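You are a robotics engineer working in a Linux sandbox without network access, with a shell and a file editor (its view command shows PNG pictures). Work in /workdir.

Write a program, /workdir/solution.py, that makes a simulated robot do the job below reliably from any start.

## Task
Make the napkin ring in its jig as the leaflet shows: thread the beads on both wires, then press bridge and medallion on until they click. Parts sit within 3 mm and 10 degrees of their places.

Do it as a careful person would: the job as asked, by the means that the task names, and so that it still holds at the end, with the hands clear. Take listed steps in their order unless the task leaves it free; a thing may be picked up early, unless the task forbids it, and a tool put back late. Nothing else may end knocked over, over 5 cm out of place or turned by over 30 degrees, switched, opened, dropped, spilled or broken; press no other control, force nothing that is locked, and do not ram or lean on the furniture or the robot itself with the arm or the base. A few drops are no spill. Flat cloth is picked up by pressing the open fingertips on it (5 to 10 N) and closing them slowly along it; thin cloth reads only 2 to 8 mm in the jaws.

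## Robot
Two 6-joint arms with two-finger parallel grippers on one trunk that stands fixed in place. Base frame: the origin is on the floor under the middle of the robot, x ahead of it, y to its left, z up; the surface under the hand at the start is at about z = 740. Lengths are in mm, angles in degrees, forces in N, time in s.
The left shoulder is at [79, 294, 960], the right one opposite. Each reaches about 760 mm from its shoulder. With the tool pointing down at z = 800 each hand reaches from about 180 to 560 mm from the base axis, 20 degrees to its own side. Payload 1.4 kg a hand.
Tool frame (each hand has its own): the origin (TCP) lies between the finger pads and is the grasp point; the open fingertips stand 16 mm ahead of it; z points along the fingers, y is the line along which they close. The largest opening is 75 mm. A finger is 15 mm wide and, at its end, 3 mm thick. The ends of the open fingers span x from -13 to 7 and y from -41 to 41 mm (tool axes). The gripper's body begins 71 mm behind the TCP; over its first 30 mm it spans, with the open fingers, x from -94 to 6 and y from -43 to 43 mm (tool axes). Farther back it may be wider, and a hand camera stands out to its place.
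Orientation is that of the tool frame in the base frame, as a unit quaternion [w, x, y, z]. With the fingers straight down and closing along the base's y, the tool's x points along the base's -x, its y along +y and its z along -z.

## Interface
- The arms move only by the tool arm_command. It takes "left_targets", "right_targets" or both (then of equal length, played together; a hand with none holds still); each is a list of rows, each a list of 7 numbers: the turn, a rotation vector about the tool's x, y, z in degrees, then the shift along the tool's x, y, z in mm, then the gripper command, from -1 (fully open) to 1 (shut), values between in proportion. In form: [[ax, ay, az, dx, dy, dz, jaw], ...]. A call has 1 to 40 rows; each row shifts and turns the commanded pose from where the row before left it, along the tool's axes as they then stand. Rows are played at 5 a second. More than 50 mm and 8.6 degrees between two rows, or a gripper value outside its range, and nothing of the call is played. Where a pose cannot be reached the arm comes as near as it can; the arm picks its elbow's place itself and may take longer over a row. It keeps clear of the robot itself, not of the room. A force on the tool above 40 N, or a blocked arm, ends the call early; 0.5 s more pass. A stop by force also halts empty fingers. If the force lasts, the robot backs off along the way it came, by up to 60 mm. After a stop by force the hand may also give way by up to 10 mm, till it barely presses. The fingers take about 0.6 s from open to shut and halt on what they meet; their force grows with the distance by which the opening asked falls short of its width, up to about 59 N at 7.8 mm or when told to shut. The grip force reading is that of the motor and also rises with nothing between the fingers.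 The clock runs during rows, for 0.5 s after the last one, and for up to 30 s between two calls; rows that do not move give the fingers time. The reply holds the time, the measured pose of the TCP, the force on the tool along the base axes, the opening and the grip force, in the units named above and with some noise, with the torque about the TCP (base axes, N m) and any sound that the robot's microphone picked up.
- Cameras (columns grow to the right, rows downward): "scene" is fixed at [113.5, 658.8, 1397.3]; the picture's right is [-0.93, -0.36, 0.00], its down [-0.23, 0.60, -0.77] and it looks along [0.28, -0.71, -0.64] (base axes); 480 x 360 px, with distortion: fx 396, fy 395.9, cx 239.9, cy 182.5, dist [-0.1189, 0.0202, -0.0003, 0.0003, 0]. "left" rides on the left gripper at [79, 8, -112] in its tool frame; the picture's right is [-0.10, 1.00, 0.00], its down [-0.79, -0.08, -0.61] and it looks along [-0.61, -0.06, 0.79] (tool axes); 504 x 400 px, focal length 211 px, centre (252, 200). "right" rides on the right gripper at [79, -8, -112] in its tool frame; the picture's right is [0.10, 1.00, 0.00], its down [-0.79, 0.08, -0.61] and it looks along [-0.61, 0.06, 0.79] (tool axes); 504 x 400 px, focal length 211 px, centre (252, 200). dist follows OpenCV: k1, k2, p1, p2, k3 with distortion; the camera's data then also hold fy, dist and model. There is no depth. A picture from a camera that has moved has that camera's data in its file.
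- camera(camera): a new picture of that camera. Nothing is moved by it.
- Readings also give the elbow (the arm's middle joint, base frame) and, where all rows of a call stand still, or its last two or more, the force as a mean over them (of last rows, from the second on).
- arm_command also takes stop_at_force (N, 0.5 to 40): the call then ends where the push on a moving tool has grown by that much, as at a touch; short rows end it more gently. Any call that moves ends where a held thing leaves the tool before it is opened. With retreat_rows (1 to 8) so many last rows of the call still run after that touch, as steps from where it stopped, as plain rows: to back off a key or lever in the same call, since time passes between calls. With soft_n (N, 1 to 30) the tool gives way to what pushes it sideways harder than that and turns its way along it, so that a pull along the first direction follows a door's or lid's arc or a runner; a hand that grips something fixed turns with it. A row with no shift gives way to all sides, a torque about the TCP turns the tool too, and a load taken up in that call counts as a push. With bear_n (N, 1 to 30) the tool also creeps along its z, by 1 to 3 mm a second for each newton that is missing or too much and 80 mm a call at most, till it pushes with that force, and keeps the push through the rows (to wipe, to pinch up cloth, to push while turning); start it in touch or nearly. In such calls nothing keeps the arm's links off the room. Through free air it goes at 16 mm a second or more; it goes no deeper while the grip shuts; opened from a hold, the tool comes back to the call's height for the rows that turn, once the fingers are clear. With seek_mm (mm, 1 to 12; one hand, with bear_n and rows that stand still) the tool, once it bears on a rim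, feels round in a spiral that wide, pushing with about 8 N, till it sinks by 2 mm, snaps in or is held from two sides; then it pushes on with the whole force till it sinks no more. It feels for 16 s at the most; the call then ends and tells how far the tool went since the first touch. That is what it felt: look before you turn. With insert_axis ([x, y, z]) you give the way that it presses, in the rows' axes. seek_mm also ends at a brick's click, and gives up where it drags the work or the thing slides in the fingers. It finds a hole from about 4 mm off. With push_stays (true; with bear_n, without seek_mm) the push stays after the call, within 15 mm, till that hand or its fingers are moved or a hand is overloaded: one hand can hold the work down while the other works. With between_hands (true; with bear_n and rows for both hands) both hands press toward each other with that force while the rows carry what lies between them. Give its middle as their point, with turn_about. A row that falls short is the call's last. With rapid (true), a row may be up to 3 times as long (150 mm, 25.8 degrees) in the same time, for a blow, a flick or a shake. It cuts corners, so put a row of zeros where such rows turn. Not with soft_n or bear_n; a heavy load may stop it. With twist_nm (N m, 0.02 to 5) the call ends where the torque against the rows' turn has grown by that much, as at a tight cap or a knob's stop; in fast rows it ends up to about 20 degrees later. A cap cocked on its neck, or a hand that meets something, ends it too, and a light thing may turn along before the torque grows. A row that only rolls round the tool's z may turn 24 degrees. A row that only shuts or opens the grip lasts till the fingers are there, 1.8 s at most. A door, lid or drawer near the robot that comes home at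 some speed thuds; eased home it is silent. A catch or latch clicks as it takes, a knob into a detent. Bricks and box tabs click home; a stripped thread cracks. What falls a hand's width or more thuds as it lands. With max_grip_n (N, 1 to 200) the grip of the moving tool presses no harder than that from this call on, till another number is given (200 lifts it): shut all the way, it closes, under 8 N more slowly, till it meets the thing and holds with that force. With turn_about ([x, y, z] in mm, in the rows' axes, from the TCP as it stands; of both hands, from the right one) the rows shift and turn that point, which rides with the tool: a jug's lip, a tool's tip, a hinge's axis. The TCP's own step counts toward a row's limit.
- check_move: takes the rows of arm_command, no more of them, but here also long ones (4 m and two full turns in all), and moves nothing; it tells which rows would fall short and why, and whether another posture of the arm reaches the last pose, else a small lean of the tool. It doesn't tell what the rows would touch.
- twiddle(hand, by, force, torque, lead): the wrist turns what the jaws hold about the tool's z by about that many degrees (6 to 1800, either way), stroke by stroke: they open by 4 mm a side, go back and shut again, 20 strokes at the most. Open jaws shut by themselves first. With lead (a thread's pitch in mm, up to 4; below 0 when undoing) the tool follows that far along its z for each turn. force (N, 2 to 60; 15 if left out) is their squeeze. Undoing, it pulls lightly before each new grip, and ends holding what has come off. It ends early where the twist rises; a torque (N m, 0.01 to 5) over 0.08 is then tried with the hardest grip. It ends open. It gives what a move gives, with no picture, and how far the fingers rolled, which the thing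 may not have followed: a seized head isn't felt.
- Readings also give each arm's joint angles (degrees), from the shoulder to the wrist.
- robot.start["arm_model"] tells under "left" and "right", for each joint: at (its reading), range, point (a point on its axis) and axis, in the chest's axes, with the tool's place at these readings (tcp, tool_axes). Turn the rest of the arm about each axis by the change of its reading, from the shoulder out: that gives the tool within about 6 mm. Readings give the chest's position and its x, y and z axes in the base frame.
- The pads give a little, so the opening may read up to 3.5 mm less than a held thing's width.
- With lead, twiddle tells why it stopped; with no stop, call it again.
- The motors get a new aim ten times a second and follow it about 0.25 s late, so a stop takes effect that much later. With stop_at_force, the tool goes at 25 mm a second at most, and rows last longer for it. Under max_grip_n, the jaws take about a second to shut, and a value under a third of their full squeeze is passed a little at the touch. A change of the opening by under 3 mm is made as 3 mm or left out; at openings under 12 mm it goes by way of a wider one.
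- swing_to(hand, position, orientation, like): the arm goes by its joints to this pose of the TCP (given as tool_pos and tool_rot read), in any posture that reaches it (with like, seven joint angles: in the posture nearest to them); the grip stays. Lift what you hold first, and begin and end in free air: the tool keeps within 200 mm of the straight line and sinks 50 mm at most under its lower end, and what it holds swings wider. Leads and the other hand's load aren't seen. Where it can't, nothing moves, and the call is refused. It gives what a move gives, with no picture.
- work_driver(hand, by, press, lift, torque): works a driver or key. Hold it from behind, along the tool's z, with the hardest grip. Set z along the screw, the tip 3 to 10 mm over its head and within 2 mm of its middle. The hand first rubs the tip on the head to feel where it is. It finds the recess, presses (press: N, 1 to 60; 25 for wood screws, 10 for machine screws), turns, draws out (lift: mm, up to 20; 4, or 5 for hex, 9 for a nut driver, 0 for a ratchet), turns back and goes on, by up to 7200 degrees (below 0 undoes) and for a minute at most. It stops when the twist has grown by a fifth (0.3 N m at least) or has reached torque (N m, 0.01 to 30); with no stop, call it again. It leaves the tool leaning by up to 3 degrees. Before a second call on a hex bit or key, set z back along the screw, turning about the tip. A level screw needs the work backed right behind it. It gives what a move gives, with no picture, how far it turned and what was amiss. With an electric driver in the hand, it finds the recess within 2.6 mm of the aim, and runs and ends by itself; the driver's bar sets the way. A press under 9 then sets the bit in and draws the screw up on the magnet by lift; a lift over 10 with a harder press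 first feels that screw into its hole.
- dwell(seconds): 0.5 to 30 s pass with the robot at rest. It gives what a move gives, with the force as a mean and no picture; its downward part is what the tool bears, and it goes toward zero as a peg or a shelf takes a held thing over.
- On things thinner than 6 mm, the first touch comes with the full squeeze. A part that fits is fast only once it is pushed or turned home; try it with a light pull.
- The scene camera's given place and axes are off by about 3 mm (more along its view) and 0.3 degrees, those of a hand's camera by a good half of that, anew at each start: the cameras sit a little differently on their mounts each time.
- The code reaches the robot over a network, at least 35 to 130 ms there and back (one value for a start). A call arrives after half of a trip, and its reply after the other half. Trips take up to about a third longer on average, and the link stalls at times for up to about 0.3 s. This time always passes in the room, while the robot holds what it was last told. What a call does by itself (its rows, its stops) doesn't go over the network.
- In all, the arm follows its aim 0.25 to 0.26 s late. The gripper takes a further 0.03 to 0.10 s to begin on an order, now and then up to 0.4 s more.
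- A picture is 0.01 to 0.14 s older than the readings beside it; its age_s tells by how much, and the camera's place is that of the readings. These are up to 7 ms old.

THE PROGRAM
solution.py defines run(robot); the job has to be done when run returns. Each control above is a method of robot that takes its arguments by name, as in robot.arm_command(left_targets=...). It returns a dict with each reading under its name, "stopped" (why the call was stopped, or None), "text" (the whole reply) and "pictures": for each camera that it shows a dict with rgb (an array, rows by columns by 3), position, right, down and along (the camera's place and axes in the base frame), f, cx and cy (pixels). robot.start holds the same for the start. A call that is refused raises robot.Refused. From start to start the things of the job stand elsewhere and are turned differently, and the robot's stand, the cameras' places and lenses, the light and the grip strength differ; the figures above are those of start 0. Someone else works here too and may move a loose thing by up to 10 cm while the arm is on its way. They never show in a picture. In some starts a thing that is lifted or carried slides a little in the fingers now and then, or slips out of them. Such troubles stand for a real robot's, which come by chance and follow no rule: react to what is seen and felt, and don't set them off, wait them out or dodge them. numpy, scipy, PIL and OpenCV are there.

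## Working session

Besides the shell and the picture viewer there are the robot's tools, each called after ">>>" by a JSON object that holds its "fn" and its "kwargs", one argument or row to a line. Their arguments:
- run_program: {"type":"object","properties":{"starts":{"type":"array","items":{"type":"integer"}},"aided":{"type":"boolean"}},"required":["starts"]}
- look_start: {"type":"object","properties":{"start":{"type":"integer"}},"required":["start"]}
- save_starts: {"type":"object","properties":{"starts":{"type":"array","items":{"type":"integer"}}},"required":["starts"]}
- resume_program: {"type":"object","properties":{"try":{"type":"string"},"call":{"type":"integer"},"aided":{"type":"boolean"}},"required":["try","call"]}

Start 0 reads:
time: 0.0
left_tool_pos: [347.0, 190.5, 969.0]
left_tool_rot: [0.002, 0.002, 1.0, 0.001]
left_ft_force: [-0.1, -0.2, 0.0]
left_torque: [-0.01, 0.02, 0.0]
left_opening: 75.0
left_grip_force: 0.1
left_joint angles: [18.4, 16.6, 0.0, 88.0, 75.2, 90.2, 18.2]
left_elbow: [151.1, 269.9, 1213.1]
right_tool_pos: [319.7, -100.2, 969.0]
right_tool_rot: [0.003, -0.001, 1.0, 0.001]
right_ft_force: [-0.7, 0.4, 0.0]
right_torque: [0.01, -0.02, 0.0]
right_opening: 75.0
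right_grip_force: 0.1
right_joint angles: [33.4, 19.9, 0.0, 83.6, 76.2, 90.1, 33.3]
right_elbow: [152.0, -239.9, 1207.9]
chest position: [0.1, -0.0, 960.0]
chest axes: [[1.0, -0.0004, 0.0], [0.0004, 1.0, 0.0], [0.0, 0.0, 1.0]]
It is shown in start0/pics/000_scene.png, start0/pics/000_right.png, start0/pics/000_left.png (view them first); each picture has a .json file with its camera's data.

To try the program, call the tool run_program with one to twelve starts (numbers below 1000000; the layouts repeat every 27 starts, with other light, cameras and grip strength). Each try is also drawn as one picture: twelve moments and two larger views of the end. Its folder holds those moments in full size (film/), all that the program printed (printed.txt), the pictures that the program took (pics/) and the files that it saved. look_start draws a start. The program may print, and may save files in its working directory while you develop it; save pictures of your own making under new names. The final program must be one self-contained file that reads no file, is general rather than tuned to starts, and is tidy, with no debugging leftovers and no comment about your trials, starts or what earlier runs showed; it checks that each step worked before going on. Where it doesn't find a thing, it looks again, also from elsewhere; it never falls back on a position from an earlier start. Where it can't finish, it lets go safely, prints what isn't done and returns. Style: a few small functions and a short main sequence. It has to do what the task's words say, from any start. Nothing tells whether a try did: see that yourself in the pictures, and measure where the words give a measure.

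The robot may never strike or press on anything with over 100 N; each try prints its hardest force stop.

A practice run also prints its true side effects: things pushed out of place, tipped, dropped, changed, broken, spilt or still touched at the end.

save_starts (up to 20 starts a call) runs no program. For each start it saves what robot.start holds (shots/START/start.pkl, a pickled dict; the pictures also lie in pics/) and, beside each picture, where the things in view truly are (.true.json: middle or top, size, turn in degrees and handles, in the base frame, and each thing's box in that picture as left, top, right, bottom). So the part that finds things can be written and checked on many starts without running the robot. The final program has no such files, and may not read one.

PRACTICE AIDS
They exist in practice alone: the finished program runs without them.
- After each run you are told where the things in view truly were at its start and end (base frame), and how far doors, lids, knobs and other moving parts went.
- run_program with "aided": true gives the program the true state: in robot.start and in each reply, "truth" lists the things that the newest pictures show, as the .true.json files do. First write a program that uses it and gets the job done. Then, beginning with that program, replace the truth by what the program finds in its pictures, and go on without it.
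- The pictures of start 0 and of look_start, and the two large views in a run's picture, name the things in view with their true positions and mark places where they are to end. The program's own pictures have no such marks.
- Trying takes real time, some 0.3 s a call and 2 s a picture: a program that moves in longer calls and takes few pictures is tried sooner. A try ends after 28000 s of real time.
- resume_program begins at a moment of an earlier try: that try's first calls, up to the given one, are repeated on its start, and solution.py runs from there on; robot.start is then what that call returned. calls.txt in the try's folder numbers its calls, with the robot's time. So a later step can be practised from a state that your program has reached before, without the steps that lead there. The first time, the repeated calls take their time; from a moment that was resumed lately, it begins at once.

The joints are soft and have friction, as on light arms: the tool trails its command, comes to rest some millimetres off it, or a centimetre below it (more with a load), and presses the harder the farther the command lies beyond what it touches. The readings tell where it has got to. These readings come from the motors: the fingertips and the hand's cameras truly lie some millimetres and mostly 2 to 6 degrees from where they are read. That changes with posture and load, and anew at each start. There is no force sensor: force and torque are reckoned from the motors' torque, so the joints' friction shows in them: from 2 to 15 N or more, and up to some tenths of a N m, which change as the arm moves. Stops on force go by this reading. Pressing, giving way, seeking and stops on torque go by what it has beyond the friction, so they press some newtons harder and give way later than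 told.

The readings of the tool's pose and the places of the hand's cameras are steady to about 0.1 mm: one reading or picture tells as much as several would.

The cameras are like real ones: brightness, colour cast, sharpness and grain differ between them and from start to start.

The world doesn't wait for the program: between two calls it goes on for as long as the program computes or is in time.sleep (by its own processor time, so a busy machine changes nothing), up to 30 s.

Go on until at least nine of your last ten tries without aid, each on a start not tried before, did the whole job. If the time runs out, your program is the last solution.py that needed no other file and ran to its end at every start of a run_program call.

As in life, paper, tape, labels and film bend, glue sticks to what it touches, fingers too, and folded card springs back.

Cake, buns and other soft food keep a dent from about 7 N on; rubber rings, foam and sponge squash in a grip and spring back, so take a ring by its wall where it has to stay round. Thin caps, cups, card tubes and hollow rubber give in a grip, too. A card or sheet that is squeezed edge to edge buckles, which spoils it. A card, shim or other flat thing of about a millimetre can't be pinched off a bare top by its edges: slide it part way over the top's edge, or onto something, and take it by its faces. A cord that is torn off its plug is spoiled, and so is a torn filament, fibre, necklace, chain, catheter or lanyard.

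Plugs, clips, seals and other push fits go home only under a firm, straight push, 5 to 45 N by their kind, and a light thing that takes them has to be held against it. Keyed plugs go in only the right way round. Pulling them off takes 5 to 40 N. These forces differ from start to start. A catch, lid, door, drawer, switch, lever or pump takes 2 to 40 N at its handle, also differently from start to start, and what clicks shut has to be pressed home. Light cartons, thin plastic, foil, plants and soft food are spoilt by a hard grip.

```bash
cd /workdir; ls -laR . | head -50; cat start0/pics/*.json; nproc; free -g; python3 -c "import cv2, scipy, numpy; print(cv2.__version__, scipy.__version__, numpy.__version__)"
```

```text
.:
total 16
drwxr-xr-x  4 agent agent 4096 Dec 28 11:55 .
drwxr-xr-x 22 root  root  4096 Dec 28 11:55 ..
drwxr-xr-x  2 agent agent 4096 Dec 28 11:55 pics
drwxr-xr-x  3 agent agent 4096 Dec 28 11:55 start0

./pics:
total 8
drwxr-xr-x 2 agent agent 4096 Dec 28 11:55 .
drwxr-xr-x 4 agent agent 4096 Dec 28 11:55 ..

./start0:
total 12
drwxr-xr-x 3 agent agent 4096 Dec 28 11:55 .
drwxr-xr-x 4 agent agent 4096 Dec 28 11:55 ..
drwxr-xr-x 2 agent agent 4096 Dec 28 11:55 pics

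./start0/pics:
total 892
drwxr-xr-x 2 agent agent   4096 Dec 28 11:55 .
drwxr-xr-x 3 agent agent   4096 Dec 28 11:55 ..
-rw-r--r-- 1 agent agent    197 Jan  1  1970 000_left.json
-rw-r--r-- 1 agent agent 290104 Jan  1  1970 000_left.png
-rw-r--r-- 1 agent agent    196 Jan  1  1970 000_right.json
-rw-r--r-- 1 agent agent 308858 Jan  1  1970 000_right.png
-rw-r--r-- 1 agent agent    273 Jan  1  1970 000_scene.json
-rw-r--r-- 1 agent agent 289288 Jan  1  1970 000_scene.png
{"position": [267.9, 199.6, 1080.4], "right": [0.1007, 0.9949, 0.0019], "down": [0.7835, -0.0804, 0.6161], "along": [0.6132, -0.0606, -0.7877], "f": 210.9, "cx": 252.0, "cy": 200.0, "age_s": 0.029}{"position": [240.1, -107.6, 1079.3], "right": [-0.0992, 0.9951, 0.0013], "down": [0.7831, 0.0772, 0.617], "along": [0.6139, 0.0622, -0.7869], "f": 210.9, "cx": 252.0, "cy": 200.0, "age_s": 0.034}{"position": [113.5, 658.8, 1397.3], "right": [-0.9319, -0.3626, 0.0], "down": [-0.2335, 0.6, -0.7652], "along": [0.2775, -0.7131, -0.6438], "f": 396.0, "cx": 239.9, "cy": 182.5, "fy": 395.9, "dist": [-0.1189, 0.0202, -0.0003, 0.0003, 0], "model": "radial", "age_s": 0.018}2
               total        used        free      shared  buff/cache   available
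Mem:               3           0           3           0           0           3
Swap:              0           0           0
4.12.0 1.16.1 2.3.5
```

View /workdir/start0/pics/000_scene.png

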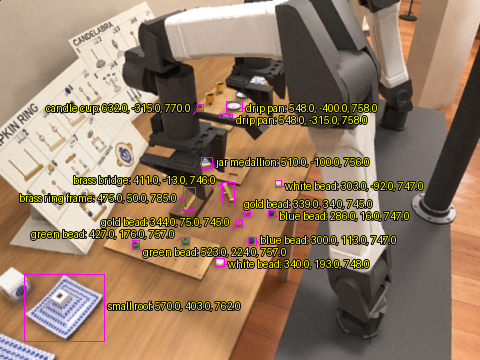

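View /workdir/start0/pics/000_right.png

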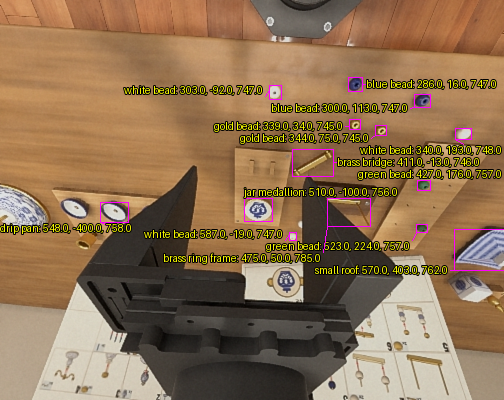

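View /workdir/start0/pics/000_left.png

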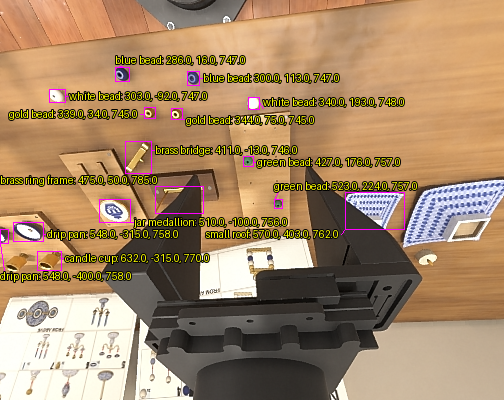

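>>> {"fn": "save_starts", "kwargs": {
  "starts": [0,1,2,3,4,5,6,7,8,9,10,11,12,13,14,15,16,17,18,19]
}}

```text
shots/0: start.pkl, pics/000_scene.true.json, pics/000_right.true.json, pics/000_left.true.json
shots/1: start.pkl, pics/000_scene.true.json, pics/000_right.true.json, pics/000_left.true.json
shots/2: start.pkl, pics/000_scene.true.json, pics/000_right.true.json, pics/000_left.true.json
shots/3: start.pkl, pics/000_scene.true.json, pics/000_right.true.json, pics/000_left.true.json
shots/4: start.pkl, pics/000_scene.true.json, pics/000_right.true.json, pics/000_left.true.json
shots/5: start.pkl, pics/000_scene.true.json, pics/000_right.true.json, pics/000_left.true.json
shots/6: start.pkl, pics/000_scene.true.json, pics/000_right.true.json, pics/000_left.true.json
shots/7: start.pkl, pics/000_scene.true.json, pics/000_right.true.json, pics/000_left.true.json
shots/8: start.pkl, pics/000_scene.true.json, pics/000_right.true.json, pics/000_left.true.json
shots/9: start.pkl, pics/000_scene.true.json, pics/000_right.true.json, pics/000_left.true.json
shots/10: start.pkl, pics/000_scene.true.json, pics/000_right.true.json, pics/000_left.true.json
shots/11: start.pkl, pics/000_scene.true.json, pics/000_right.true.json, pics/000_left.true.json
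shots/12: start.pkl, pics/000_scene.true.json, pics/000_right.true.json, pics/000_left.true.json
shots/13: start.pkl, pics/000_scene.true.json, pics/000_right.true.json, pics/000_left.true.json
shots/14: start.pkl, pics/000_scene.true.json, pics/000_right.true.json, pics/000_left.true.json
shots/15: start.pkl, pics/000_scene.true.json, pics/000_right.true.json, pics/000_left.true.json
shots/16: start.pkl, pics/000_scene.true.json, pics/000_right.true.json, pics/000_left.true.json
shots/17: start.pkl, pics/000_scene.true.json, pics/000_right.true.json, pics/000_left.true.json
shots/18: start.pkl, pics/000_scene.true.json, pics/000_right.true.json, pics/000_left.true.json
shots/19: start.pkl, pics/000_scene.true.json, pics/000_right.true.json, pics/000_left.true.json
```

>>> {"fn": "save_starts", "kwargs": {
  "starts": [20,21,22,23,24,25,26]
}}

```text
shots/20: start.pkl, pics/000_scene.true.json, pics/000_right.true.json, pics/000_left.true.json
shots/21: start.pkl, pics/000_scene.true.json, pics/000_right.true.json, pics/000_left.true.json
shots/22: start.pkl, pics/000_scene.true.json, pics/000_right.true.json, pics/000_left.true.json
shots/23: start.pkl, pics/000_scene.true.json, pics/000_right.true.json, pics/000_left.true.json
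shots/24: start.pkl, pics/000_scene.true.json, pics/000_right.true.json, pics/000_left.true.json
shots/25: start.pkl, pics/000_scene.true.json, pics/000_right.true.json, pics/000_left.true.json
shots/26: start.pkl, pics/000_scene.true.json, pics/000_right.true.json, pics/000_left.true.json
```

>>> {"fn": "look_start", "kwargs": {
  "start": 1
}}

```text
time: 0.0
left_tool_pos: [254.8, 97.3, 1017.1]
left_tool_rot: [-0.001, 0.002, 1.0, -0.003]
left_ft_force: [-0.9, 0.4, 0.5]
left_torque: [-0.01, 0.02, 0.02]
left_opening: 75.1
left_grip_force: 0.1
left_joint angles: [40.2, 9.4, 0.0, 86.0, 84.5, 89.7, 40.0]
left_elbow: [108.0, 259.0, 1220.1]
right_tool_pos: [311.8, -120.2, 969.1]
right_tool_rot: [0.001, 0.0, 1.0, 0.002]
right_ft_force: [-0.6, -0.6, -0.2]
right_torque: [0.0, -0.01, 0.02]
right_opening: 75.1
right_grip_force: 0.1
right_joint angles: [31.2, 16.1, 0.0, 88.6, 75.0, 89.8, 31.2]
right_elbow: [140.0, -251.8, 1213.9]
chest position: [-0.1, -0.1, 959.9]
chest axes: [[1.0, -0.0004, 0.0], [0.0004, 1.0, 0.0], [0.0, 0.0, 1.0]]
pictures: runs/003_start1/pics/000_scene.png, runs/003_start1/pics/000_right.png, runs/003_start1/pics/000_left.png
```

```bash
cd /workdir; ls shots/0 shots/0/pics; cat shots/0/pics/*.true.json; python3 -c "
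import pickle
d=pickle.load(open('shots/0/start.pkl','rb'))
for k,v in d.items():
    if k=='pictures':
        for c,p in v.items(): print(c,{a:(b if a!='rgb' else b.shape) for a,b in p.items()})
    else: print(k,v)
"
```

```text
shots/0:
pics
start.pkl

shots/0/pics:
000_left.json
000_left.png
000_left.true.json
000_right.json
000_right.png
000_right.true.json
000_scene.json
000_scene.png
000_scene.true.json
{"time_s": 0.0, "things": [{"name": "white bead", "centre": [303.0, -92.0, 747.0], "size": [17.0, 17.0, 14.0], "yaw": 109.0, "tilt": 0, "foot_top_z": [740.0, 754.0], "box": [49, 89, 65, 102]}, {"name": "blue bead", "centre": [286.0, 16.0, 747.0], "size": [17.0, 17.0, 14.0], "yaw": 41.0, "tilt": 0, "foot_top_z": [740.0, 754.0], "box": [115, 67, 129, 81]}, {"name": "blue bead", "centre": [300.0, 113.0, 747.0], "size": [17.0, 17.0, 14.0], "yaw": -138.0, "tilt": 0, "foot_top_z": [740.0, 754.0], "box": [187, 71, 199, 85]}, {"name": "white bead", "centre": [340.0, 193.0, 748.0], "size": [17.0, 17.0, 14.0], "yaw": -85.0, "tilt": 99, "foot_top_z": [736.0, 760.0], "box": [248, 97, 259, 109]}, {"name": "white bead", "centre": [587.0, -19.0, 747.0], "size": [17.0, 17.0, 14.0], "yaw": 163.0, "tilt": 0, "foot_top_z": [740.0, 754.0]}, {"name": "gold bead", "centre": [344.0, 75.0, 745.0], "size": [15.0, 15.0, 11.0], "yaw": 123.0, "tilt": 0, "foot_top_z": [740.0, 751.0], "box": [171, 108, 182, 119]}, {"name": "gold bead", "centre": [339.0, 34.0, 745.0], "size": [15.0, 15.0, 11.0], "yaw": 68.0, "tilt": 0, "foot_top_z": [740.0, 751.0], "box": [144, 107, 155, 118]}, {"name": "brass bridge", "centre": [411.0, -13.0, 746.0], "size": [72.0, 12.0, 16.0], "yaw": 130.0, "tilt": 90, "foot_top_z": [740.0, 752.0], "box": [125, 141, 151, 173]}, {"name": "jar medallion", "centre": [510.0, -100.0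, 756.0], "size": [56.0, 56.0, 12.0], "yaw": -90.0, "tilt": 0, "foot_top_z": [750.0, 762.0], "box": [99, 199, 130, 222]}, {"name": "green bead", "centre": [427.0, 176.0, 757.0], "size": [17.0, 17.0, 14.0], "yaw": 180.0, "tilt": 0, "foot_top_z": [750.0, 764.0], "box": [243, 156, 253, 166]}, {"name": "green bead", "centre": [523.0, 224.0, 757.0], "size": [17.0, 17.0, 14.0], "yaw": 180.0, "tilt": 0, "foot_top_z": [750.0, 764.0], "box": [274, 199, 282, 208]}, {"name": "brass ring frame", "centre": [475.0, 50.0, 785.0], "size": [74.0, 9.0, 69.0], "yaw": -90.0, "tilt": 0, "foot_top_z": [750.0, 819.0], "box": [155, 186, 203, 213]}, {"name": "drip pan", "centre": [548.0, -315.0, 758.0], "size": [52.0, 52.0, 13.0], "yaw": 180.0, "tilt": 0, "foot_top_z": [752.0, 765.0], "box": [13, 222, 43, 241]}, {"name": "small roof", "centre": [570.0, 403.0, 762.0], "size": [104.0, 104.0, 45.0], "yaw": -95.0, "tilt": 0, "foot_top_z": [740.0, 785.0], "box": [345, 192, 404, 229]}, {"name": "candle cup", "centre": [632.0, -315.0, 770.0], "size": [30.0, 30.0, 36.0], "yaw": 180.0, "tilt": 0, "foot_top_z": [752.0, 788.0], "box": [37, 251, 61, 270]}, {"name": "drip pan", "centre": [548.0, -400.0, 758.0], "size": [52.0, 52.0, 13.0], "yaw": 180.0, "tilt": 0, "foot_top_z": [752.0, 765.0], "box": [0, 229, 8, 243]}]}{"time_s": 0.0, "things": [{"name": "white bead", "centre": [303.0, -92.0, 747.0], "size": [17.0, 17.0, 14.0], "yaw": 109.0, "tilt": 0, "foot_top_z": [740.0, 754.0], "box": [269, 85, 281, 99]}, {"name": "blue bead", "centre": [286.0, 16.0, 747.0], "size": [17.0, 17.0, 14.0], "yaw": 41.0, "tilt": 0, "foot_top_z": [740.0, 754.0], "box": [348, 77, 362, 91]}, {"name": "blue bead", "centre": [300.0, 113.0, 747.0], "size": [17.0, 17.0, 14.0], "yaw": -138.0, "tilt": 0, "foot_top_z": [740.0, 754.0], "box":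 [414, 94, 430, 107]}, {"name": "white bead", "centre": [340.0, 193.0, 748.0], "size": [17.0, 17.0, 14.0], "yaw": -85.0, "tilt": 99, "foot_top_z": [736.0, 760.0], "box": [455, 128, 471, 139]}, {"name": "white bead", "centre": [587.0, -19.0, 747.0], "size": [17.0, 17.0, 14.0], "yaw": 163.0, "tilt": 0, "foot_top_z": [740.0, 754.0], "box": [289, 232, 296, 240]}, {"name": "gold bead", "centre": [344.0, 75.0, 745.0], "size": [15.0, 15.0, 11.0], "yaw": 123.0, "tilt": 0, "foot_top_z": [740.0, 751.0], "box": [375, 125, 386, 135]}, {"name": "gold bead", "centre": [339.0, 34.0, 745.0], "size": [15.0, 15.0, 11.0], "yaw": 68.0, "tilt": 0, "foot_top_z": [740.0, 751.0], "box": [349, 119, 360, 129]}, {"name": "brass bridge", "centre": [411.0, -13.0, 746.0], "size": [72.0, 12.0, 16.0], "yaw": 130.0, "tilt": 90, "foot_top_z": [740.0, 752.0], "box": [292, 149, 333, 176]}, {"name": "jar medallion", "centre": [510.0, -100.0, 756.0], "size": [56.0, 56.0, 12.0], "yaw": -90.0, "tilt": 0, "foot_top_z": [750.0, 762.0], "box": [244, 198, 272, 221]}, {"name": "green bead", "centre": [427.0, 176.0, 757.0], "size": [17.0, 17.0, 14.0], "yaw": 180.0, "tilt": 0, "foot_top_z": [750.0, 764.0], "box": [417, 180, 430, 190]}, {"name": "green bead", "centre": [523.0, 224.0, 757.0], "size": [17.0, 17.0, 14.0], "yaw": 180.0, "tilt": 0, "foot_top_z": [750.0, 764.0], "box": [416, 224, 427, 232]}, {"name": "brass ring frame", "centre": [475.0, 50.0, 785.0], "size": [74.0, 9.0, 69.0], "yaw": -90.0, "tilt": 0, "foot_top_z": [750.0, 819.0], "box": [327, 198, 370, 226]}, {"name": "drip pan", "centre": [548.0, -315.0, 758.0], "size": [52.0, 52.0, 13.0], "yaw": 180.0, "tilt": 0, "foot_top_z": [752.0, 765.0]}, {"name": "small roof", "centre": [570.0, 403.0, 762.0], "size": [104.0, 104.0, 45.0], "yaw": -95.0, "tilt": 0,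 "foot_top_z": [740.0, 785.0], "box": [454, 229, 504, 270]}, {"name": "candle cup", "centre": [632.0, -315.0, 770.0], "size": [30.0, 30.0, 36.0], "yaw": 180.0, "tilt": 0, "foot_top_z": [752.0, 788.0]}, {"name": "drip pan", "centre": [548.0, -400.0, 758.0], "size": [52.0, 52.0, 13.0], "yaw": 180.0, "tilt": 0, "foot_top_z": [752.0, 765.0], "box": [100, 202, 128, 222]}]}{"time_s": 0.0, "things": [{"name": "white bead", "centre": [303.0, -92.0, 747.0], "size": [17.0, 17.0, 14.0], "yaw": 109.0, "tilt": 0, "foot_top_z": [740.0, 754.0], "box": [275, 180, 281, 187]}, {"name": "blue bead", "centre": [286.0, 16.0, 747.0], "size": [17.0, 17.0, 14.0], "yaw": 41.0, "tilt": 0, "foot_top_z": [740.0, 754.0], "box": [268, 210, 275, 217]}, {"name": "blue bead", "centre": [300.0, 113.0, 747.0], "size": [17.0, 17.0, 14.0], "yaw": -138.0, "tilt": 0, "foot_top_z": [740.0, 754.0], "box": [248, 237, 256, 245]}, {"name": "white bead", "centre": [340.0, 193.0, 748.0], "size": [17.0, 17.0, 14.0], "yaw": -85.0, "tilt": 99, "foot_top_z": [736.0, 760.0], "box": [215, 258, 224, 266]}, {"name": "white bead", "centre": [587.0, -19.0, 747.0], "size": [17.0, 17.0, 14.0], "yaw": 163.0, "tilt": 0, "foot_top_z": [740.0, 754.0]}, {"name": "gold bead", "centre": [344.0, 75.0, 745.0], "size": [15.0, 15.0, 11.0], "yaw": 123.0, "tilt": 0, "foot_top_z": [740.0, 751.0], "box": [236, 220, 242, 227]}, {"name": "gold bead", "centre": [339.0, 34.0, 745.0], "size": [15.0, 15.0, 11.0], "yaw": 68.0, "tilt": 0, "foot_top_z": [740.0, 751.0], "box": [244, 210, 250, 216]}, {"name": "brass bridge", "centre": [411.0, -13.0, 746.0], "size": [72.0, 12.0, 16.0], "yaw": 130.0, "tilt": 90, "foot_top_z": [740.0, 752.0], "box": [222, 182, 234, 203]}, {"name": "jar medallion", "centre": [510.0, -100.0, 756.0], "size": [56.0, 56.0, 12.0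], "yaw": -90.0, "tilt": 0, "foot_top_z": [750.0, 762.0], "box": [201, 157, 212, 168]}, {"name": "green bead", "centre": [427.0, 176.0, 757.0], "size": [17.0, 17.0, 14.0], "yaw": 180.0, "tilt": 0, "foot_top_z": [750.0, 764.0], "box": [181, 237, 189, 245]}, {"name": "green bead", "centre": [523.0, 224.0, 757.0], "size": [17.0, 17.0, 14.0], "yaw": 180.0, "tilt": 0, "foot_top_z": [750.0, 764.0], "box": [132, 240, 139, 249]}, {"name": "brass ring frame", "centre": [475.0, 50.0, 785.0], "size": [74.0, 9.0, 69.0], "yaw": -90.0, "tilt": 0, "foot_top_z": [750.0, 819.0], "box": [183, 187, 195, 210]}, {"name": "drip pan", "centre": [548.0, -315.0, 758.0], "size": [52.0, 52.0, 13.0], "yaw": 180.0, "tilt": 0, "foot_top_z": [752.0, 765.0], "box": [219, 114, 232, 117]}, {"name": "small roof", "centre": [570.0, 403.0, 762.0], "size": [104.0, 104.0, 45.0], "yaw": -95.0, "tilt": 0, "foot_top_z": [740.0, 785.0], "box": [24, 274, 104, 341]}, {"name": "candle cup", "centre": [632.0, -315.0, 770.0], "size": [30.0, 30.0, 36.0], "yaw": 180.0, "tilt": 0, "foot_top_z": [752.0, 788.0], "box": [197, 104, 203, 111]}, {"name": "drip pan", "centre": [548.0, -400.0, 758.0], "size": [52.0, 52.0, 13.0], "yaw": 180.0, "tilt": 0, "foot_top_z": [752.0, 765.0], "box": [226, 101, 242, 111]}]}stopped None
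text time: 0.0
left_tool_pos: [347.0, 190.5, 969.0]
left_tool_rot: [0.002, 0.002, 1.0, 0.001]
left_ft_force: [-0.1, -0.2, 0.0]
left_torque: [-0.01, 0.02, 0.0]
left_opening: 75.0
left_grip_force: 0.1
left_joint angles: [18.4, 16.6, 0.0, 88.0, 75.2, 90.2, 18.2]
left_elbow: [151.1, 269.9, 1213.1]
right_tool_pos: [319.7, -100.2, 969.0]
right_tool_rot: [0.003, -0.001, 1.0, 0.001]
right_ft_force: [-0.7, 0.4, 0.0]
right_torque: [0.01, -0.02, 0.0]
right_opening: 75.0
right_grip_force: 0.1
right_joint angles: [33.4, 19.9, 0.0, 83.6, 76.2, 90.1, 33.3]
right_elbow: [152.0, -239.9, 1207.9]
chest position: [0.1, -0.0, 960.0]
chest axes: [[1.0, -0.0004, 0.0], [0.0004, 1.0, 0.0], [0.0, 0.0, 1.0]]
time 0.0
left_tool_pos [347.0, 190.5, 969.0]
left_tool_rot [0.002, 0.002, 1.0, 0.001]
left_ft_force [-0.1, -0.2, 0.0]
left_torque [-0.01, 0.02, 0.0]
left_opening 75.0
left_grip_force 0.1
left_joint angles [18.4, 16.6, 0.0, 88.0, 75.2, 90.2, 18.2]
left_elbow [151.1, 269.9, 1213.1]
right_tool_pos [319.7, -100.2, 969.0]
right_tool_rot [0.003, -0.001, 1.0, 0.001]
right_ft_force [-0.7, 0.4, 0.0]
right_torque [0.01, -0.02, 0.0]
right_opening 75.0
right_grip_force 0.1
right_joint angles [33.4, 19.9, 0.0, 83.6, 76.2, 90.1, 33.3]
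right_elbow [152.0, -239.9, 1207.9]
chest position [0.1, -0.0, 960.0]
chest axes [[1.0, -0.0004, 0.0], [0.0004, 1.0, 0.0], [0.0, 0.0, 1.0]]
scene {'position': array([ 113.5,  658.8, 1397.3]), 'right': array([-0.9319, -0.3626,  0.    ]), 'down': array([-0.2335,  0.6   , -0.7652]), 'along': array([ 0.2775, -0.7131, -0.6438]), 'f': 396.0, 'cx': 239.9, 'cy': 182.5, 'fy': 395.9, 'dist': array([-0.1189,  0.0202, -0.0003,  0.0003,  0.    ]), 'model': 'radial', 'age_s': 0.018, 'rgb': (360, 480, 3)}
right {'position': array([ 240.1, -107.6, 1079.3]), 'right': array([-0.0992,  0.9951,  0.0013]), 'down': array([0.7831, 0.0772, 0.617 ]), 'along': array([ 0.6139,  0.0622, -0.7869]), 'f': 210.9, 'cx': 252.0, 'cy': 200.0, 'age_s': 0.034, 'rgb': (400, 504, 3)}
left {'position': array([ 267.9,  199.6, 1080.4]), 'right': array([0.1007, 0.9949, 0.0019]), 'down': array([ 0.7835, -0.0804,  0.6161]), 'along': array([ 0.6132, -0.0606, -0.7877]), 'f': 210.9, 'cx': 252.0, 'cy': 200.0, 'age_s': 0.029, 'rgb': (400, 504, 3)}
arm_model {'left': {'at': [18.4, 16.64, 0.0, 87.95, 75.2, 90.17, 18.24], 'range': [[-148.0, 173.0], [-88.0, 118.0], [0.0, 0.0], [2.0, 175.0], [-88.0, 88.0], [2.0, 178.0], [-118.0, 118.0]], 'point': [[60.0, 300.0, -40.9], [79.0, 293.7, 0.0], [79.0, 293.7, 0.0], [150.7, 269.8, 252.9], [390.0, 190.2, 249.2], [427.8, 177.7, 175.4], [390.5, 190.2, 139.9]], 'axis': [[0.0, 0.0, -1.0], [0.3156, 0.9489, 0.0], [0.0, 0.0, 0.0], [0.3156, 0.9489, 0.0], [0.3156, 0.9489, 0.0], [0.9489, -0.3156, 0.0035], [-0.0043, -0.0017, 1.0]], 'slides': [False, False, False, False, False, False, False], 'tcp': [347.0, 190.5, 8.8], 'tool_axes': [[-1.0, 0.0028, -0.0043], [0.0027, 1.0, 0.0017], [0.0043, 0.0017, -1.0]]}, 'right': {'at': [33.42, 19.91, 0.0, 83.58, 76.19, 90.06, 33.31], 'range': [[-148.0, 173.0],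 [-88.0, 118.0], [0.0, 0.0], [2.0, 175.0], [-88.0, 88.0], [2.0, 178.0], [-118.0, 118.0]], 'point': [[60.0, -300.0, -40.9], [76.7, -289.0, 0.0], [76.7, -289.0, 0.0], [151.7, -239.5, 248.2], [362.2, -100.6, 249.4], [395.6, -78.6, 175.7], [362.8, -100.3, 140.1]], 'axis': [[0.0, 0.0, 1.0], [-0.5507, 0.8347, 0.0], [0.0, 0.0, 0.0], [-0.5507, 0.8347, 0.0], [-0.5507, 0.8347, 0.0], [-0.8347, -0.5507, -0.0057], [0.0053, 0.0023, -1.0]], 'slides': [False, False, False, False, False, False, False], 'tcp': [319.5, -100.0, 8.9], 'tool_axes': [[-1.0, -0.0019, -0.0053], [-0.0019, 1.0, 0.0023], [0.0053, 0.0023, -1.0]]}}
```

```bash
cd /workdir; mkdir -p v; python3 -c "
from PIL import Image
for s in [0,1]:
  for c in ['scene','left','right']:
    im=Image.open(f'shots/{s}/pics/000_{c}.png')
    if c!='scene': im=im.rotate(180)
    im.resize((im.width*3,im.height*3),Image.LANCZOS).save(f'v/s{s}_{c}.png')
"
```

```text
(no output)
```

View /workdir/v/s0_scene.png

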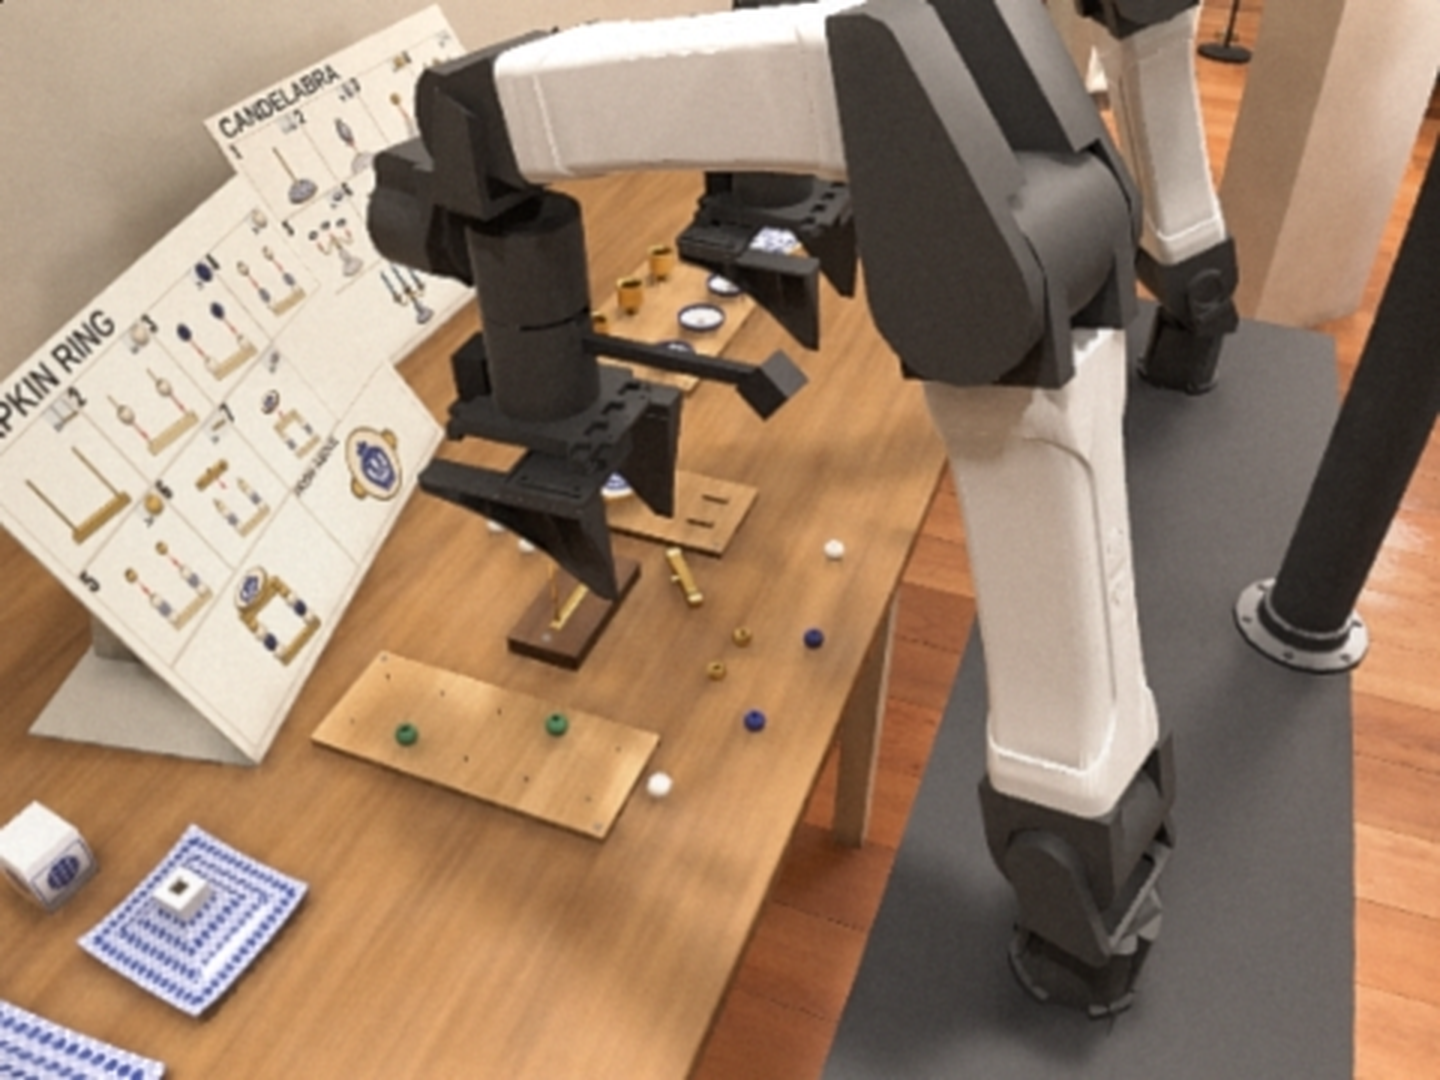

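View /workdir/v/s0_right.png

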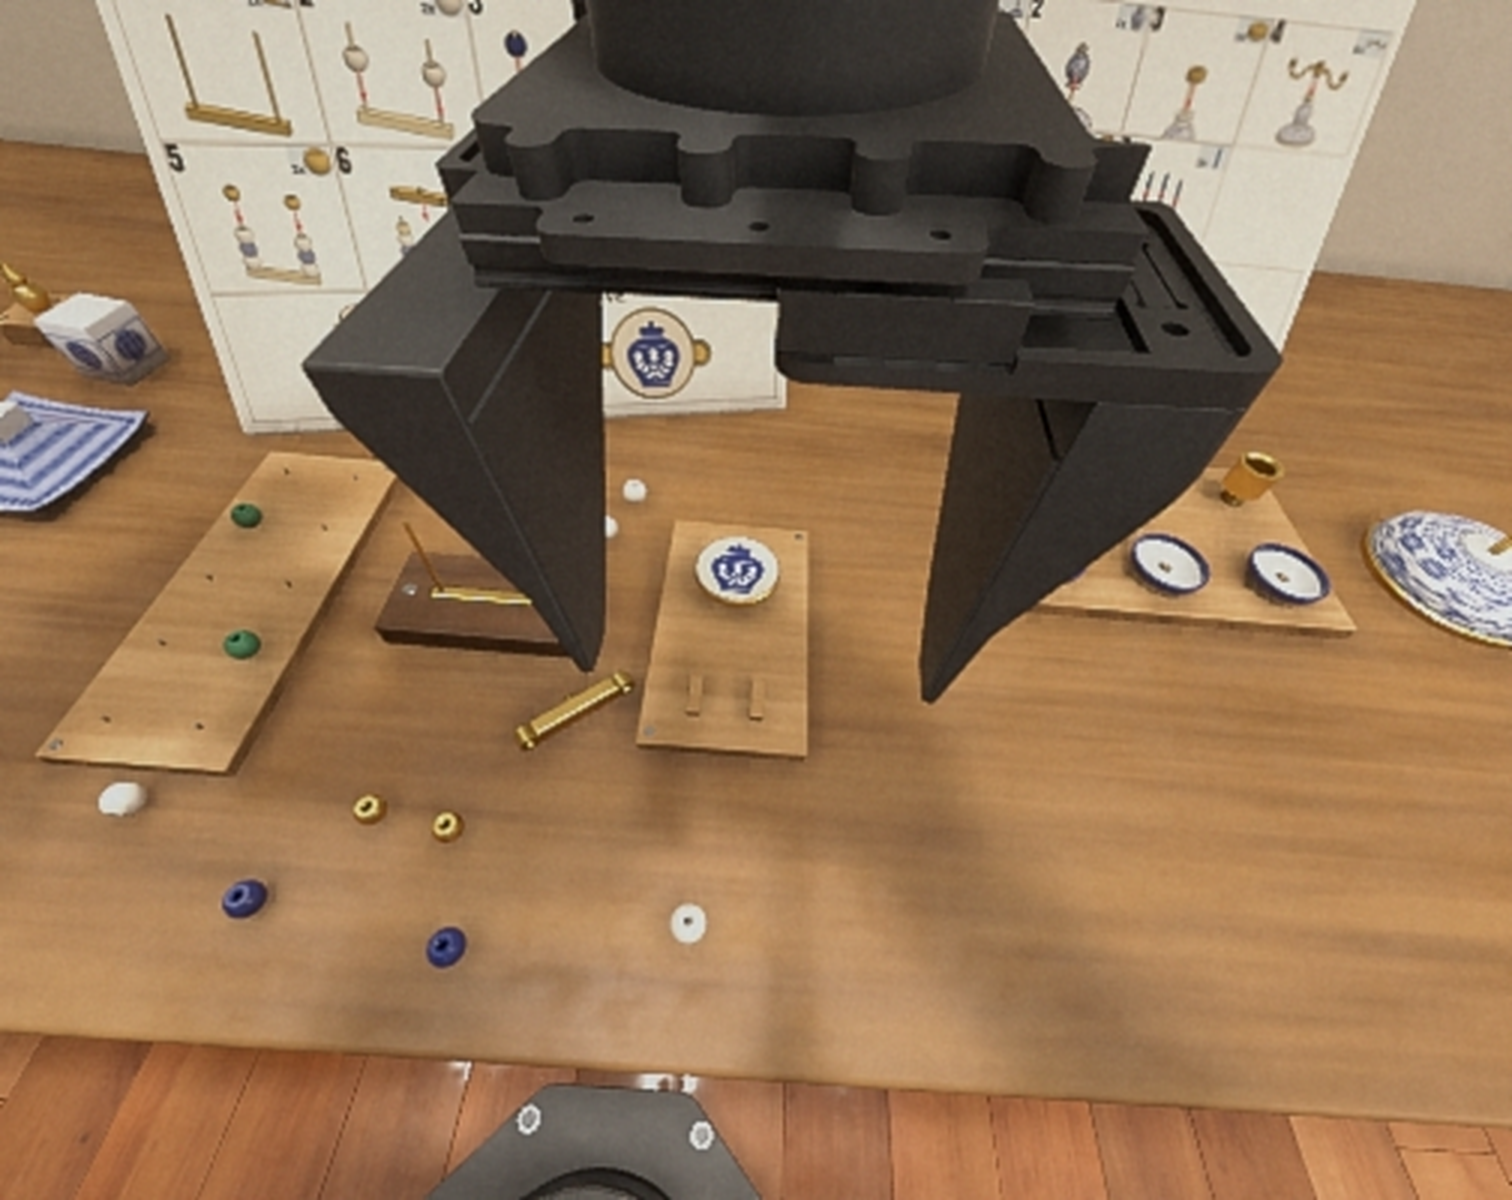

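```bash
cd /workdir; python3 -c "
import json,glob
for s in range(27):
    th={}
    for f in glob.glob(f'shots/{s}/pics/*.true.json'):
        for t in json.load(open(f))['things']:
            th[(t['name'],tuple(t['centre']))]=t
    print('--- start',s)
    for k in sorted(th):
        t=th[k]
        if any(w in t['name'] for w in ['bead','bridge','medall','frame']):
            print('  ',t['name'],[int(c) for c in t['centre']],int(t['yaw']),t['tilt'], end=';')
    print()
"
```

```text
--- start 0
   blue bead [286, 16, 747] 41 0;   blue bead [300, 113, 747] -138 0;   brass bridge [411, -13, 746] 130 90;   brass ring frame [475, 50, 785] -90 0;   gold bead [339, 34, 745] 68 0;   gold bead [344, 75, 745] 123 0;   green bead [427, 176, 757] 180 0;   green bead [523, 224, 757] 180 0;   jar medallion [510, -100, 756] -90 0;   white bead [303, -92, 747] 109 0;   white bead [340, 193, 748] -85 99;   white bead [587, -19, 747] 163 0;
--- start 1
   blue bead [445, 34, 747] 141 0;   blue bead [516, -99, 757] 65 0;   brass bridge [425, 136, 746] -176 90;   brass ring frame [525, 50, 785] -90 0;   gold bead [349, -94, 745] -163 0;   gold bead [608, -97, 755] 108 0;   green bead [477, 176, 757] 180 0;   green bead [573, 224, 757] 180 0;   jar medallion [351, -35, 746] -167 0;   white bead [430, 81, 747] -119 0;   white bead [572, -111, 757] -135 0;   white bead [586, 157, 757] -117 0;   white bead [600, 106, 747] 70 0;
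--- start 2
   blue bead [405, -126, 747] -38 0;   blue bead [626, -114, 747] -81 0;   brass bridge [623, -62, 746] 27 90;   brass ring frame [525, -50, 785] -90 0;   gold bead [358, -97, 745] 142 0;   gold bead [419, 32, 747] -120 127;   green bead [477, 76, 757] 180 0;   green bead [573, 124, 757] 180 0;   jar medallion [535, -189, 756] 104 0;   white bead [334, 25, 747] 91 0;   white bead [348, -40, 747] 116 0;   white bead [442, -12, 747] -170 0;   white bead [481, 25, 747] 91 0;
--- start 3
   blue bead [330, -4, 747] 146 0;   blue bead [532, 189, 748] -167 116;   brass bridge [324, 69, 746] 48 90;   brass ring frame [475, 100, 785] -90 0;   gold bead [374, 177, 745] -71 0;   gold bead [404, 63, 745] 143 0;   green bead [427, 226, 757] 180 0;   green bead [523, 274, 757] 180 0;   jar medallion [564, -90, 755] -56 34;   white bead [324, 186, 747] -37 0;   white bead [482, 257, 757] 92 0;   white bead [550, 124, 747] -48 0;   white bead [608, 130, 747] 32 0;
--- start 4
   blue bead [520, 63, 747] -72 0;   blue bead [564, 286, 757] 71 0;   brass bridge [348, 187, 746] 101 90;   brass ring frame [475, 100, 785] -90 0;   gold bead [487, 230, 755] -3 0;   gold bead [584, 133, 745] 54 0;   green bead [427, 226, 757] 180 0;   green bead [523, 274, 757] 180 0;   jar medallion [343, 95, 746] -91 0;   white bead [472, -55, 757] -33 0;   white bead [563, 236, 757] -174 0;   white bead [570, 43, 747] -123 0;   white bead [613, 201, 747] 23 0;
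--- start 5
   blue bead [397, -1, 747] -165 0;   blue bead [588, -15, 747] 1 0;   brass bridge [286, 81, 746] -109 90;   brass ring frame [475, -50, 785] -90 0;   gold bead [349, -48, 745] 60 0;   gold bead [607, 53, 745] -171 0;   green bead [427, 76, 757] 180 0;   green bead [523, 124, 757] 180 0;   jar medallion [491, -196, 756] 161 0;   white bead [289, -151, 747] -87 0;   white bead [390, -175, 757] -79 0;   white bead [432, -99, 747] 65 0;   white bead [548, -44, 747] -135 0;
--- start 6
   blue bead [348, 266, 747] 168 0;   blue bead [376, 95, 747] 23 0;   brass bridge [624, 166, 746] -140 90;   brass ring frame [525, 100, 785] -90 0;   gold bead [412, 177, 745] 73 0;   gold bead [441, 88, 745] -18 0;   green bead [477, 226, 757] 180 0;   green bead [573, 274, 757] 180 0;   jar medallion [540, -23, 756] -11 0;   white bead [326, 170, 747] -19 0;   white bead [379, 46, 747] 47 0;   white bead [460, 22, 747] -144 0;   white bead [487, 165, 747] -173 0;
--- start 7
   blue bead [410, 98, 747] -44 0;   blue bead [562, 160, 747] -175 0;   brass bridge [612, -49, 746] -98 90;   brass ring frame [475, 100, 785] -90 0;   gold bead [343, 114, 745] -179 0;   gold bead [351, 175, 745] -105 0;   green bead [427, 226, 757] 180 0;   green bead [523, 274, 757] 180 0;   jar medallion [495, -39, 756] -18 0;   white bead [296, 98, 747] -178 0;   white bead [335, 70, 747] 149 0;   white bead [374, 44, 747] 40 0;   white bead [565, 78, 747] -9 0;
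--- start 8
   blue bead [383, 25, 747] -87 0;   blue bead [596, 82, 747] 134 0;   brass bridge [589, -154, 746] 58 90;   brass ring frame [475, 50, 785] -90 0;   gold bead [319, 148, 745] 4 0;   gold bead [405, 65, 745] 102 0;   green bead [427, 176, 757] 180 0;   green bead [523, 224, 757] 180 0;   jar medallion [457, -90, 756] -80 0;   white bead [314, -51, 747] -138 0;   white bead [385, 104, 747] -126 0;   white bead [544, 70, 747] -172 0;   white bead [580, 123, 747] -161 0;
--- start 9
   blue bead [362, -68, 747] 119 0;   blue bead [552, 86, 757] 144 0;   brass bridge [561, 6, 746] -125 90;   brass ring frame [475, -50, 785] -90 0;   gold bead [545, -54, 745] -89 0;   green bead [427, 76, 757] 180 0;   green bead [523, 124, 757] 180 0;   jar medallion [315, -136, 746] -110 0;   white bead [290, 113, 747] 154 0;   white bead [383, -27, 747] 105 0;   white bead [416, -98, 747] -124 0;   white bead [585, -80, 747] 147 0;
--- start 10
   blue bead [363, -3, 747] -158 0;   blue bead [409, 62, 747] 172 0;   brass bridge [548, 65, 746] 31 90;   brass ring frame [475, 50, 785] -90 0;   gold bead [369, 49, 745] 158 0;   gold bead [611, 39, 745] -93 0;   green bead [427, 176, 757] 180 0;   green bead [523, 224, 757] 180 0;   jar medallion [582, -119, 747] -166 7;   white bead [347, -104, 747] -155 0;   white bead [353, -65, 747] 166 0;   white bead [555, -4, 747] 178 0;   white bead [596, 123, 747] 64 0;
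--- start 11
   blue bead [558, -63, 747] 20 0;   blue bead [605, 60, 747] 50 0;   brass bridge [494, -122, 756] 64 90;   brass ring frame [475, 0, 785] -90 0;   gold bead [349, 23, 745] -72 0;   gold bead [386, 28, 745] -174 0;   green bead [427, 126, 757] -180 0;   green bead [523, 174, 757] -180 0;   jar medallion [317, -49, 746] 139 0;   white bead [312, 125, 747] 175 0;   white bead [404, -11, 747] 119 0;   white bead [406, 71, 747] 78 0;   white bead [583, 17, 747] -178 0;
--- start 12
   blue bead [398, 31, 747] 99 0;   blue bead [567, 217, 757] -107 0;   brass bridge [409, 126, 746] -18 90;   brass ring frame [575, 50, 785] -90 0;   gold bead [455, 76, 745] -86 0;   gold bead [504, 112, 745] -32 0;   green bead [527, 176, 757] 180 0;   green bead [623, 224, 757] 180 0;   jar medallion [466, -5, 746] -70 0;   white bead [465, -119, 747] -30 0;   white bead [635, 177, 757] 95 0;   white bead [637, 49, 747] -29 0;   white bead [667, 108, 747] 122 0;
--- start 13
   blue bead [336, -75, 747] -142 0;   blue bead [489, -217, 757] 96 0;   brass bridge [356, -235, 748] 77 0;   brass ring frame [475, -50, 785] -90 0;   gold bead [468, -169, 755] -100 0;   gold bead [535, -135, 747] 139 112;   green bead [427, 76, 757] 180 0;   green bead [523, 124, 757] 180 0;   jar medallion [306, 63, 746] -96 0;   white bead [397, 38, 747] -63 0;   white bead [411, -32, 747] -134 0;   white bead [543, -85, 747] -81 0;   white bead [591, -102, 747] -87 0;
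--- start 14
   blue bead [308, 121, 747] 42 0;   blue bead [539, 83, 747] 14 0;   brass bridge [374, -81, 746] 69 90;   brass ring frame [475, 50, 785] -90 0;   gold bead [349, 143, 745] -98 0;   gold bead [424, 71, 745] 10 0;   green bead [427, 176, 757] -180 0;   green bead [523, 224, 757] -180 0;   jar medallion [332, 41, 746] -45 0;   white bead [321, 226, 747] 7 0;   white bead [513, -25, 747] -113 0;   white bead [554, 44, 747] 36 0;   white bead [600, 101, 747] -49 0;
--- start 15
   blue bead [423, 90, 747] -140 0;   blue bead [528, 164, 757] 25 0;   brass bridge [303, 174, 746] -162 90;   brass ring frame [475, 50, 785] -90 0;   gold bead [452, -140, 755] 115 0;   gold bead [600, 21, 745] 150 0;   green bead [427, 176, 757] -180 0;   green bead [523, 224, 757] -180 0;   jar medallion [368, 18, 746] -97 0;   white bead [303, 32, 747] -20 0;   white bead [463, -103, 757] -173 0;   white bead [523, 54, 747] 167 0;   white bead [572, 111, 747] 77 0;
--- start 16
   blue bead [451, 90, 747] 107 0;   blue bead [489, 237, 757] -104 0;   brass bridge [521, -129, 756] -25 90;   brass ring frame [525, 50, 785] -90 0;   gold bead [426, 45, 745] -62 0;   gold bead [440, 3, 745] -55 0;   green bead [477, 176, 757] 180 0;   green bead [573, 224, 757] 180 0;   jar medallion [383, -130, 746] -103 0;   white bead [344, 140, 747] -31 0;   white bead [473, -35, 747] 135 0;   white bead [591, 35, 747] -62 0;   white bead [606, 95, 747] 153 0;
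--- start 17
   blue bead [390, 33, 747] -96 0;   blue bead [456, -53, 757] 132 0;   brass bridge [357, -73, 746] 102 90;   brass ring frame [475, 100, 785] -90 0;   gold bead [339, 132, 745] -138 0;   gold bead [383, 104, 745] -17 0;   green bead [427, 226, 757] 180 0;   green bead [523, 274, 757] 180 0;   jar medallion [543, 125, 746] -128 0;   white bead [321, 19, 747] -150 0;   white bead [531, 236, 757] -16 0;   white bead [580, 39, 747] -108 0;   white bead [609, 142, 747] -66 0;
--- start 18
   blue bead [282, 11, 747] 63 0;   blue bead [366, -104, 747] 70 0;   brass bridge [325, 68, 746] 88 90;   brass ring frame [475, -50, 785] -90 0;   gold bead [284, -113, 745] -14 0;   gold bead [584, 19, 745] -91 0;   green bead [427, 76, 757] 180 0;   jar medallion [360, -23, 746] 37 0;   white bead [484, -193, 757] 113 0;   white bead [550, 20, 747] 112 0;   white bead [554, -29, 747] 24 0;   white bead [629, -23, 747] -125 0;
--- start 19
   blue bead [335, 92, 747] -156 0;   blue bead [482, -102, 757] -87 0;   brass bridge [643, -86, 746] 53 90;   brass ring frame [525, 50, 785] -90 0;   gold bead [412, 118, 745] 5 0;   gold bead [441, 58, 745] 63 0;   green bead [477, 176, 757] -180 0;   green bead [573, 224, 757] -180 0;   jar medallion [655, 76, 746] 59 0;   white bead [339, -21, 747] 122 0;   white bead [358, 28, 747] 117 0;   white bead [386, -73, 747] -8 0;   white bead [403, 24, 747] -73 0;
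--- start 20
   blue bead [286, 101, 747] 71 0;   blue bead [583, 143, 757] 82 0;   brass bridge [481, -117, 756] 51 90;   brass ring frame [475, 0, 785] -90 0;   gold bead [370, -66, 745] -102 0;   gold bead [527, 133, 755] 35 0;   green bead [427, 126, 757] -180 0;   green bead [523, 174, 757] -180 0;   jar medallion [318, 32, 746] 143 0;   white bead [304, 161, 747] -56 0;   white bead [317, -74, 747] 79 0;   white bead [405, 13, 747] -78 0;   white bead [553, -25, 747] -39 0;
--- start 21
   blue bead [321, -141, 747] 61 0;   blue bead [435, 60, 747] -40 0;   brass bridge [554, -63, 746] 162 90;   brass ring frame [475, 0, 785] -90 0;   gold bead [536, 53, 745] 130 0;   gold bead [556, -151, 755] -168 0;   green bead [427, 126, 757] 180 0;   green bead [523, 174, 757] 180 0;   jar medallion [322, 79, 746] -151 0;   white bead [323, 148, 747] 147 0;   white bead [349, -53, 747] -117 0;   white bead [389, 18, 747] -108 0;   white bead [618, 155, 747] -76 0;
--- start 22
   blue bead [378, -208, 747] 105 0;   blue bead [539, -82, 747] 147 0;   brass bridge [283, -45, 746] -128 90;   brass ring frame [475, -100, 785] -90 0;   gold bead [415, -155, 745] 46 0;   gold bead [481, 45, 755] -178 0;   green bead [427, 26, 757] 180 0;   green bead [523, 74, 757] 180 0;   jar medallion [332, -136, 746] 116 0;   white bead [400, -68, 747] 92 0;   white bead [470, 82, 757] 119 0;   white bead [565, -180, 747] 151 0;   white bead [595, -104, 747] -94 0;
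--- start 23
   blue bead [501, -129, 747] -122 0;   blue bead [542, -123, 747] 115 0;   brass bridge [343, 91, 746] -93 90;   brass ring frame [475, -50, 785] -90 0;   gold bead [383, -70, 745] 83 0;   gold bead [603, -152, 745] -41 0;   green bead [427, 76, 757] 180 0;   green bead [523, 124, 757] 180 0;   jar medallion [296, -124, 746] 82 0;   white bead [313, 9, 747] -106 0;   white bead [385, -12, 747] 175 0;   white bead [529, -11, 747] 61 0;   white bead [598, -35, 747] 53 0;
--- start 24
   blue bead [373, -96, 747] 111 0;   blue bead [563, 77, 757] 133 0;   brass bridge [332, -273, 746] -53 90;   brass ring frame [475, -100, 785] -90 0;   gold bead [316, -169, 745] 32 0;   gold bead [476, 56, 755] 43 0;   green bead [427, 26, 757] 180 0;   green bead [523, 74, 757] 180 0;   jar medallion [470, -252, 756] -3 0;   white bead [306, 46, 747] 94 0;   white bead [322, -115, 747] 98 0;   white bead [392, -58, 747] 10 0;   white bead [540, -115, 747] 14 0;
--- start 25
   blue bead [461, -12, 747] 26 0;   blue bead [615, 81, 747] -5 0;   brass bridge [378, 55, 746] 122 90;   brass ring frame [525, 50, 785] -90 0;   gold bead [436, 129, 745] 43 0;   gold bead [465, 46, 745] -10 0;   green bead [477, 176, 757] 180 0;   green bead [573, 224, 757] 180 0;   jar medallion [664, -128, 746] -85 0;   white bead [398, -16, 747] -123 0;   white bead [520, -68, 757] 124 0;   white bead [570, -93, 757] -142 0;   white bead [631, 38, 747] -22 0;
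--- start 26
   blue bead [343, 11, 747] 130 0;   blue bead [415, -34, 747] -61 0;   brass bridge [400, -176, 756] -70 90;   brass ring frame [475, 0, 785] -90 0;   gold bead [405, 18, 745] -3 0;   gold bead [532, -109, 755] 88 0;   jar medallion [576, -7, 746] -44 0;   white bead [301, 4, 747] -95 0;   white bead [391, 74, 747] -27 0;   white bead [477, 70, 747] 22 0;   white bead [579, -88, 747] 152 0;
```

```bash
cd /workdir; python3 -c "
from PIL import Image
for k in range(3):
  W=Image.new('RGB',(480*3,360*3))
  for i in range(9):
    W.paste(Image.open(f'shots/{k*9+i}/pics/000_scene.png'),(480*(i%3),360*(i//3)))
  W.save(f'v/scenes{k}.png')
"
```

```text
(no output)
```

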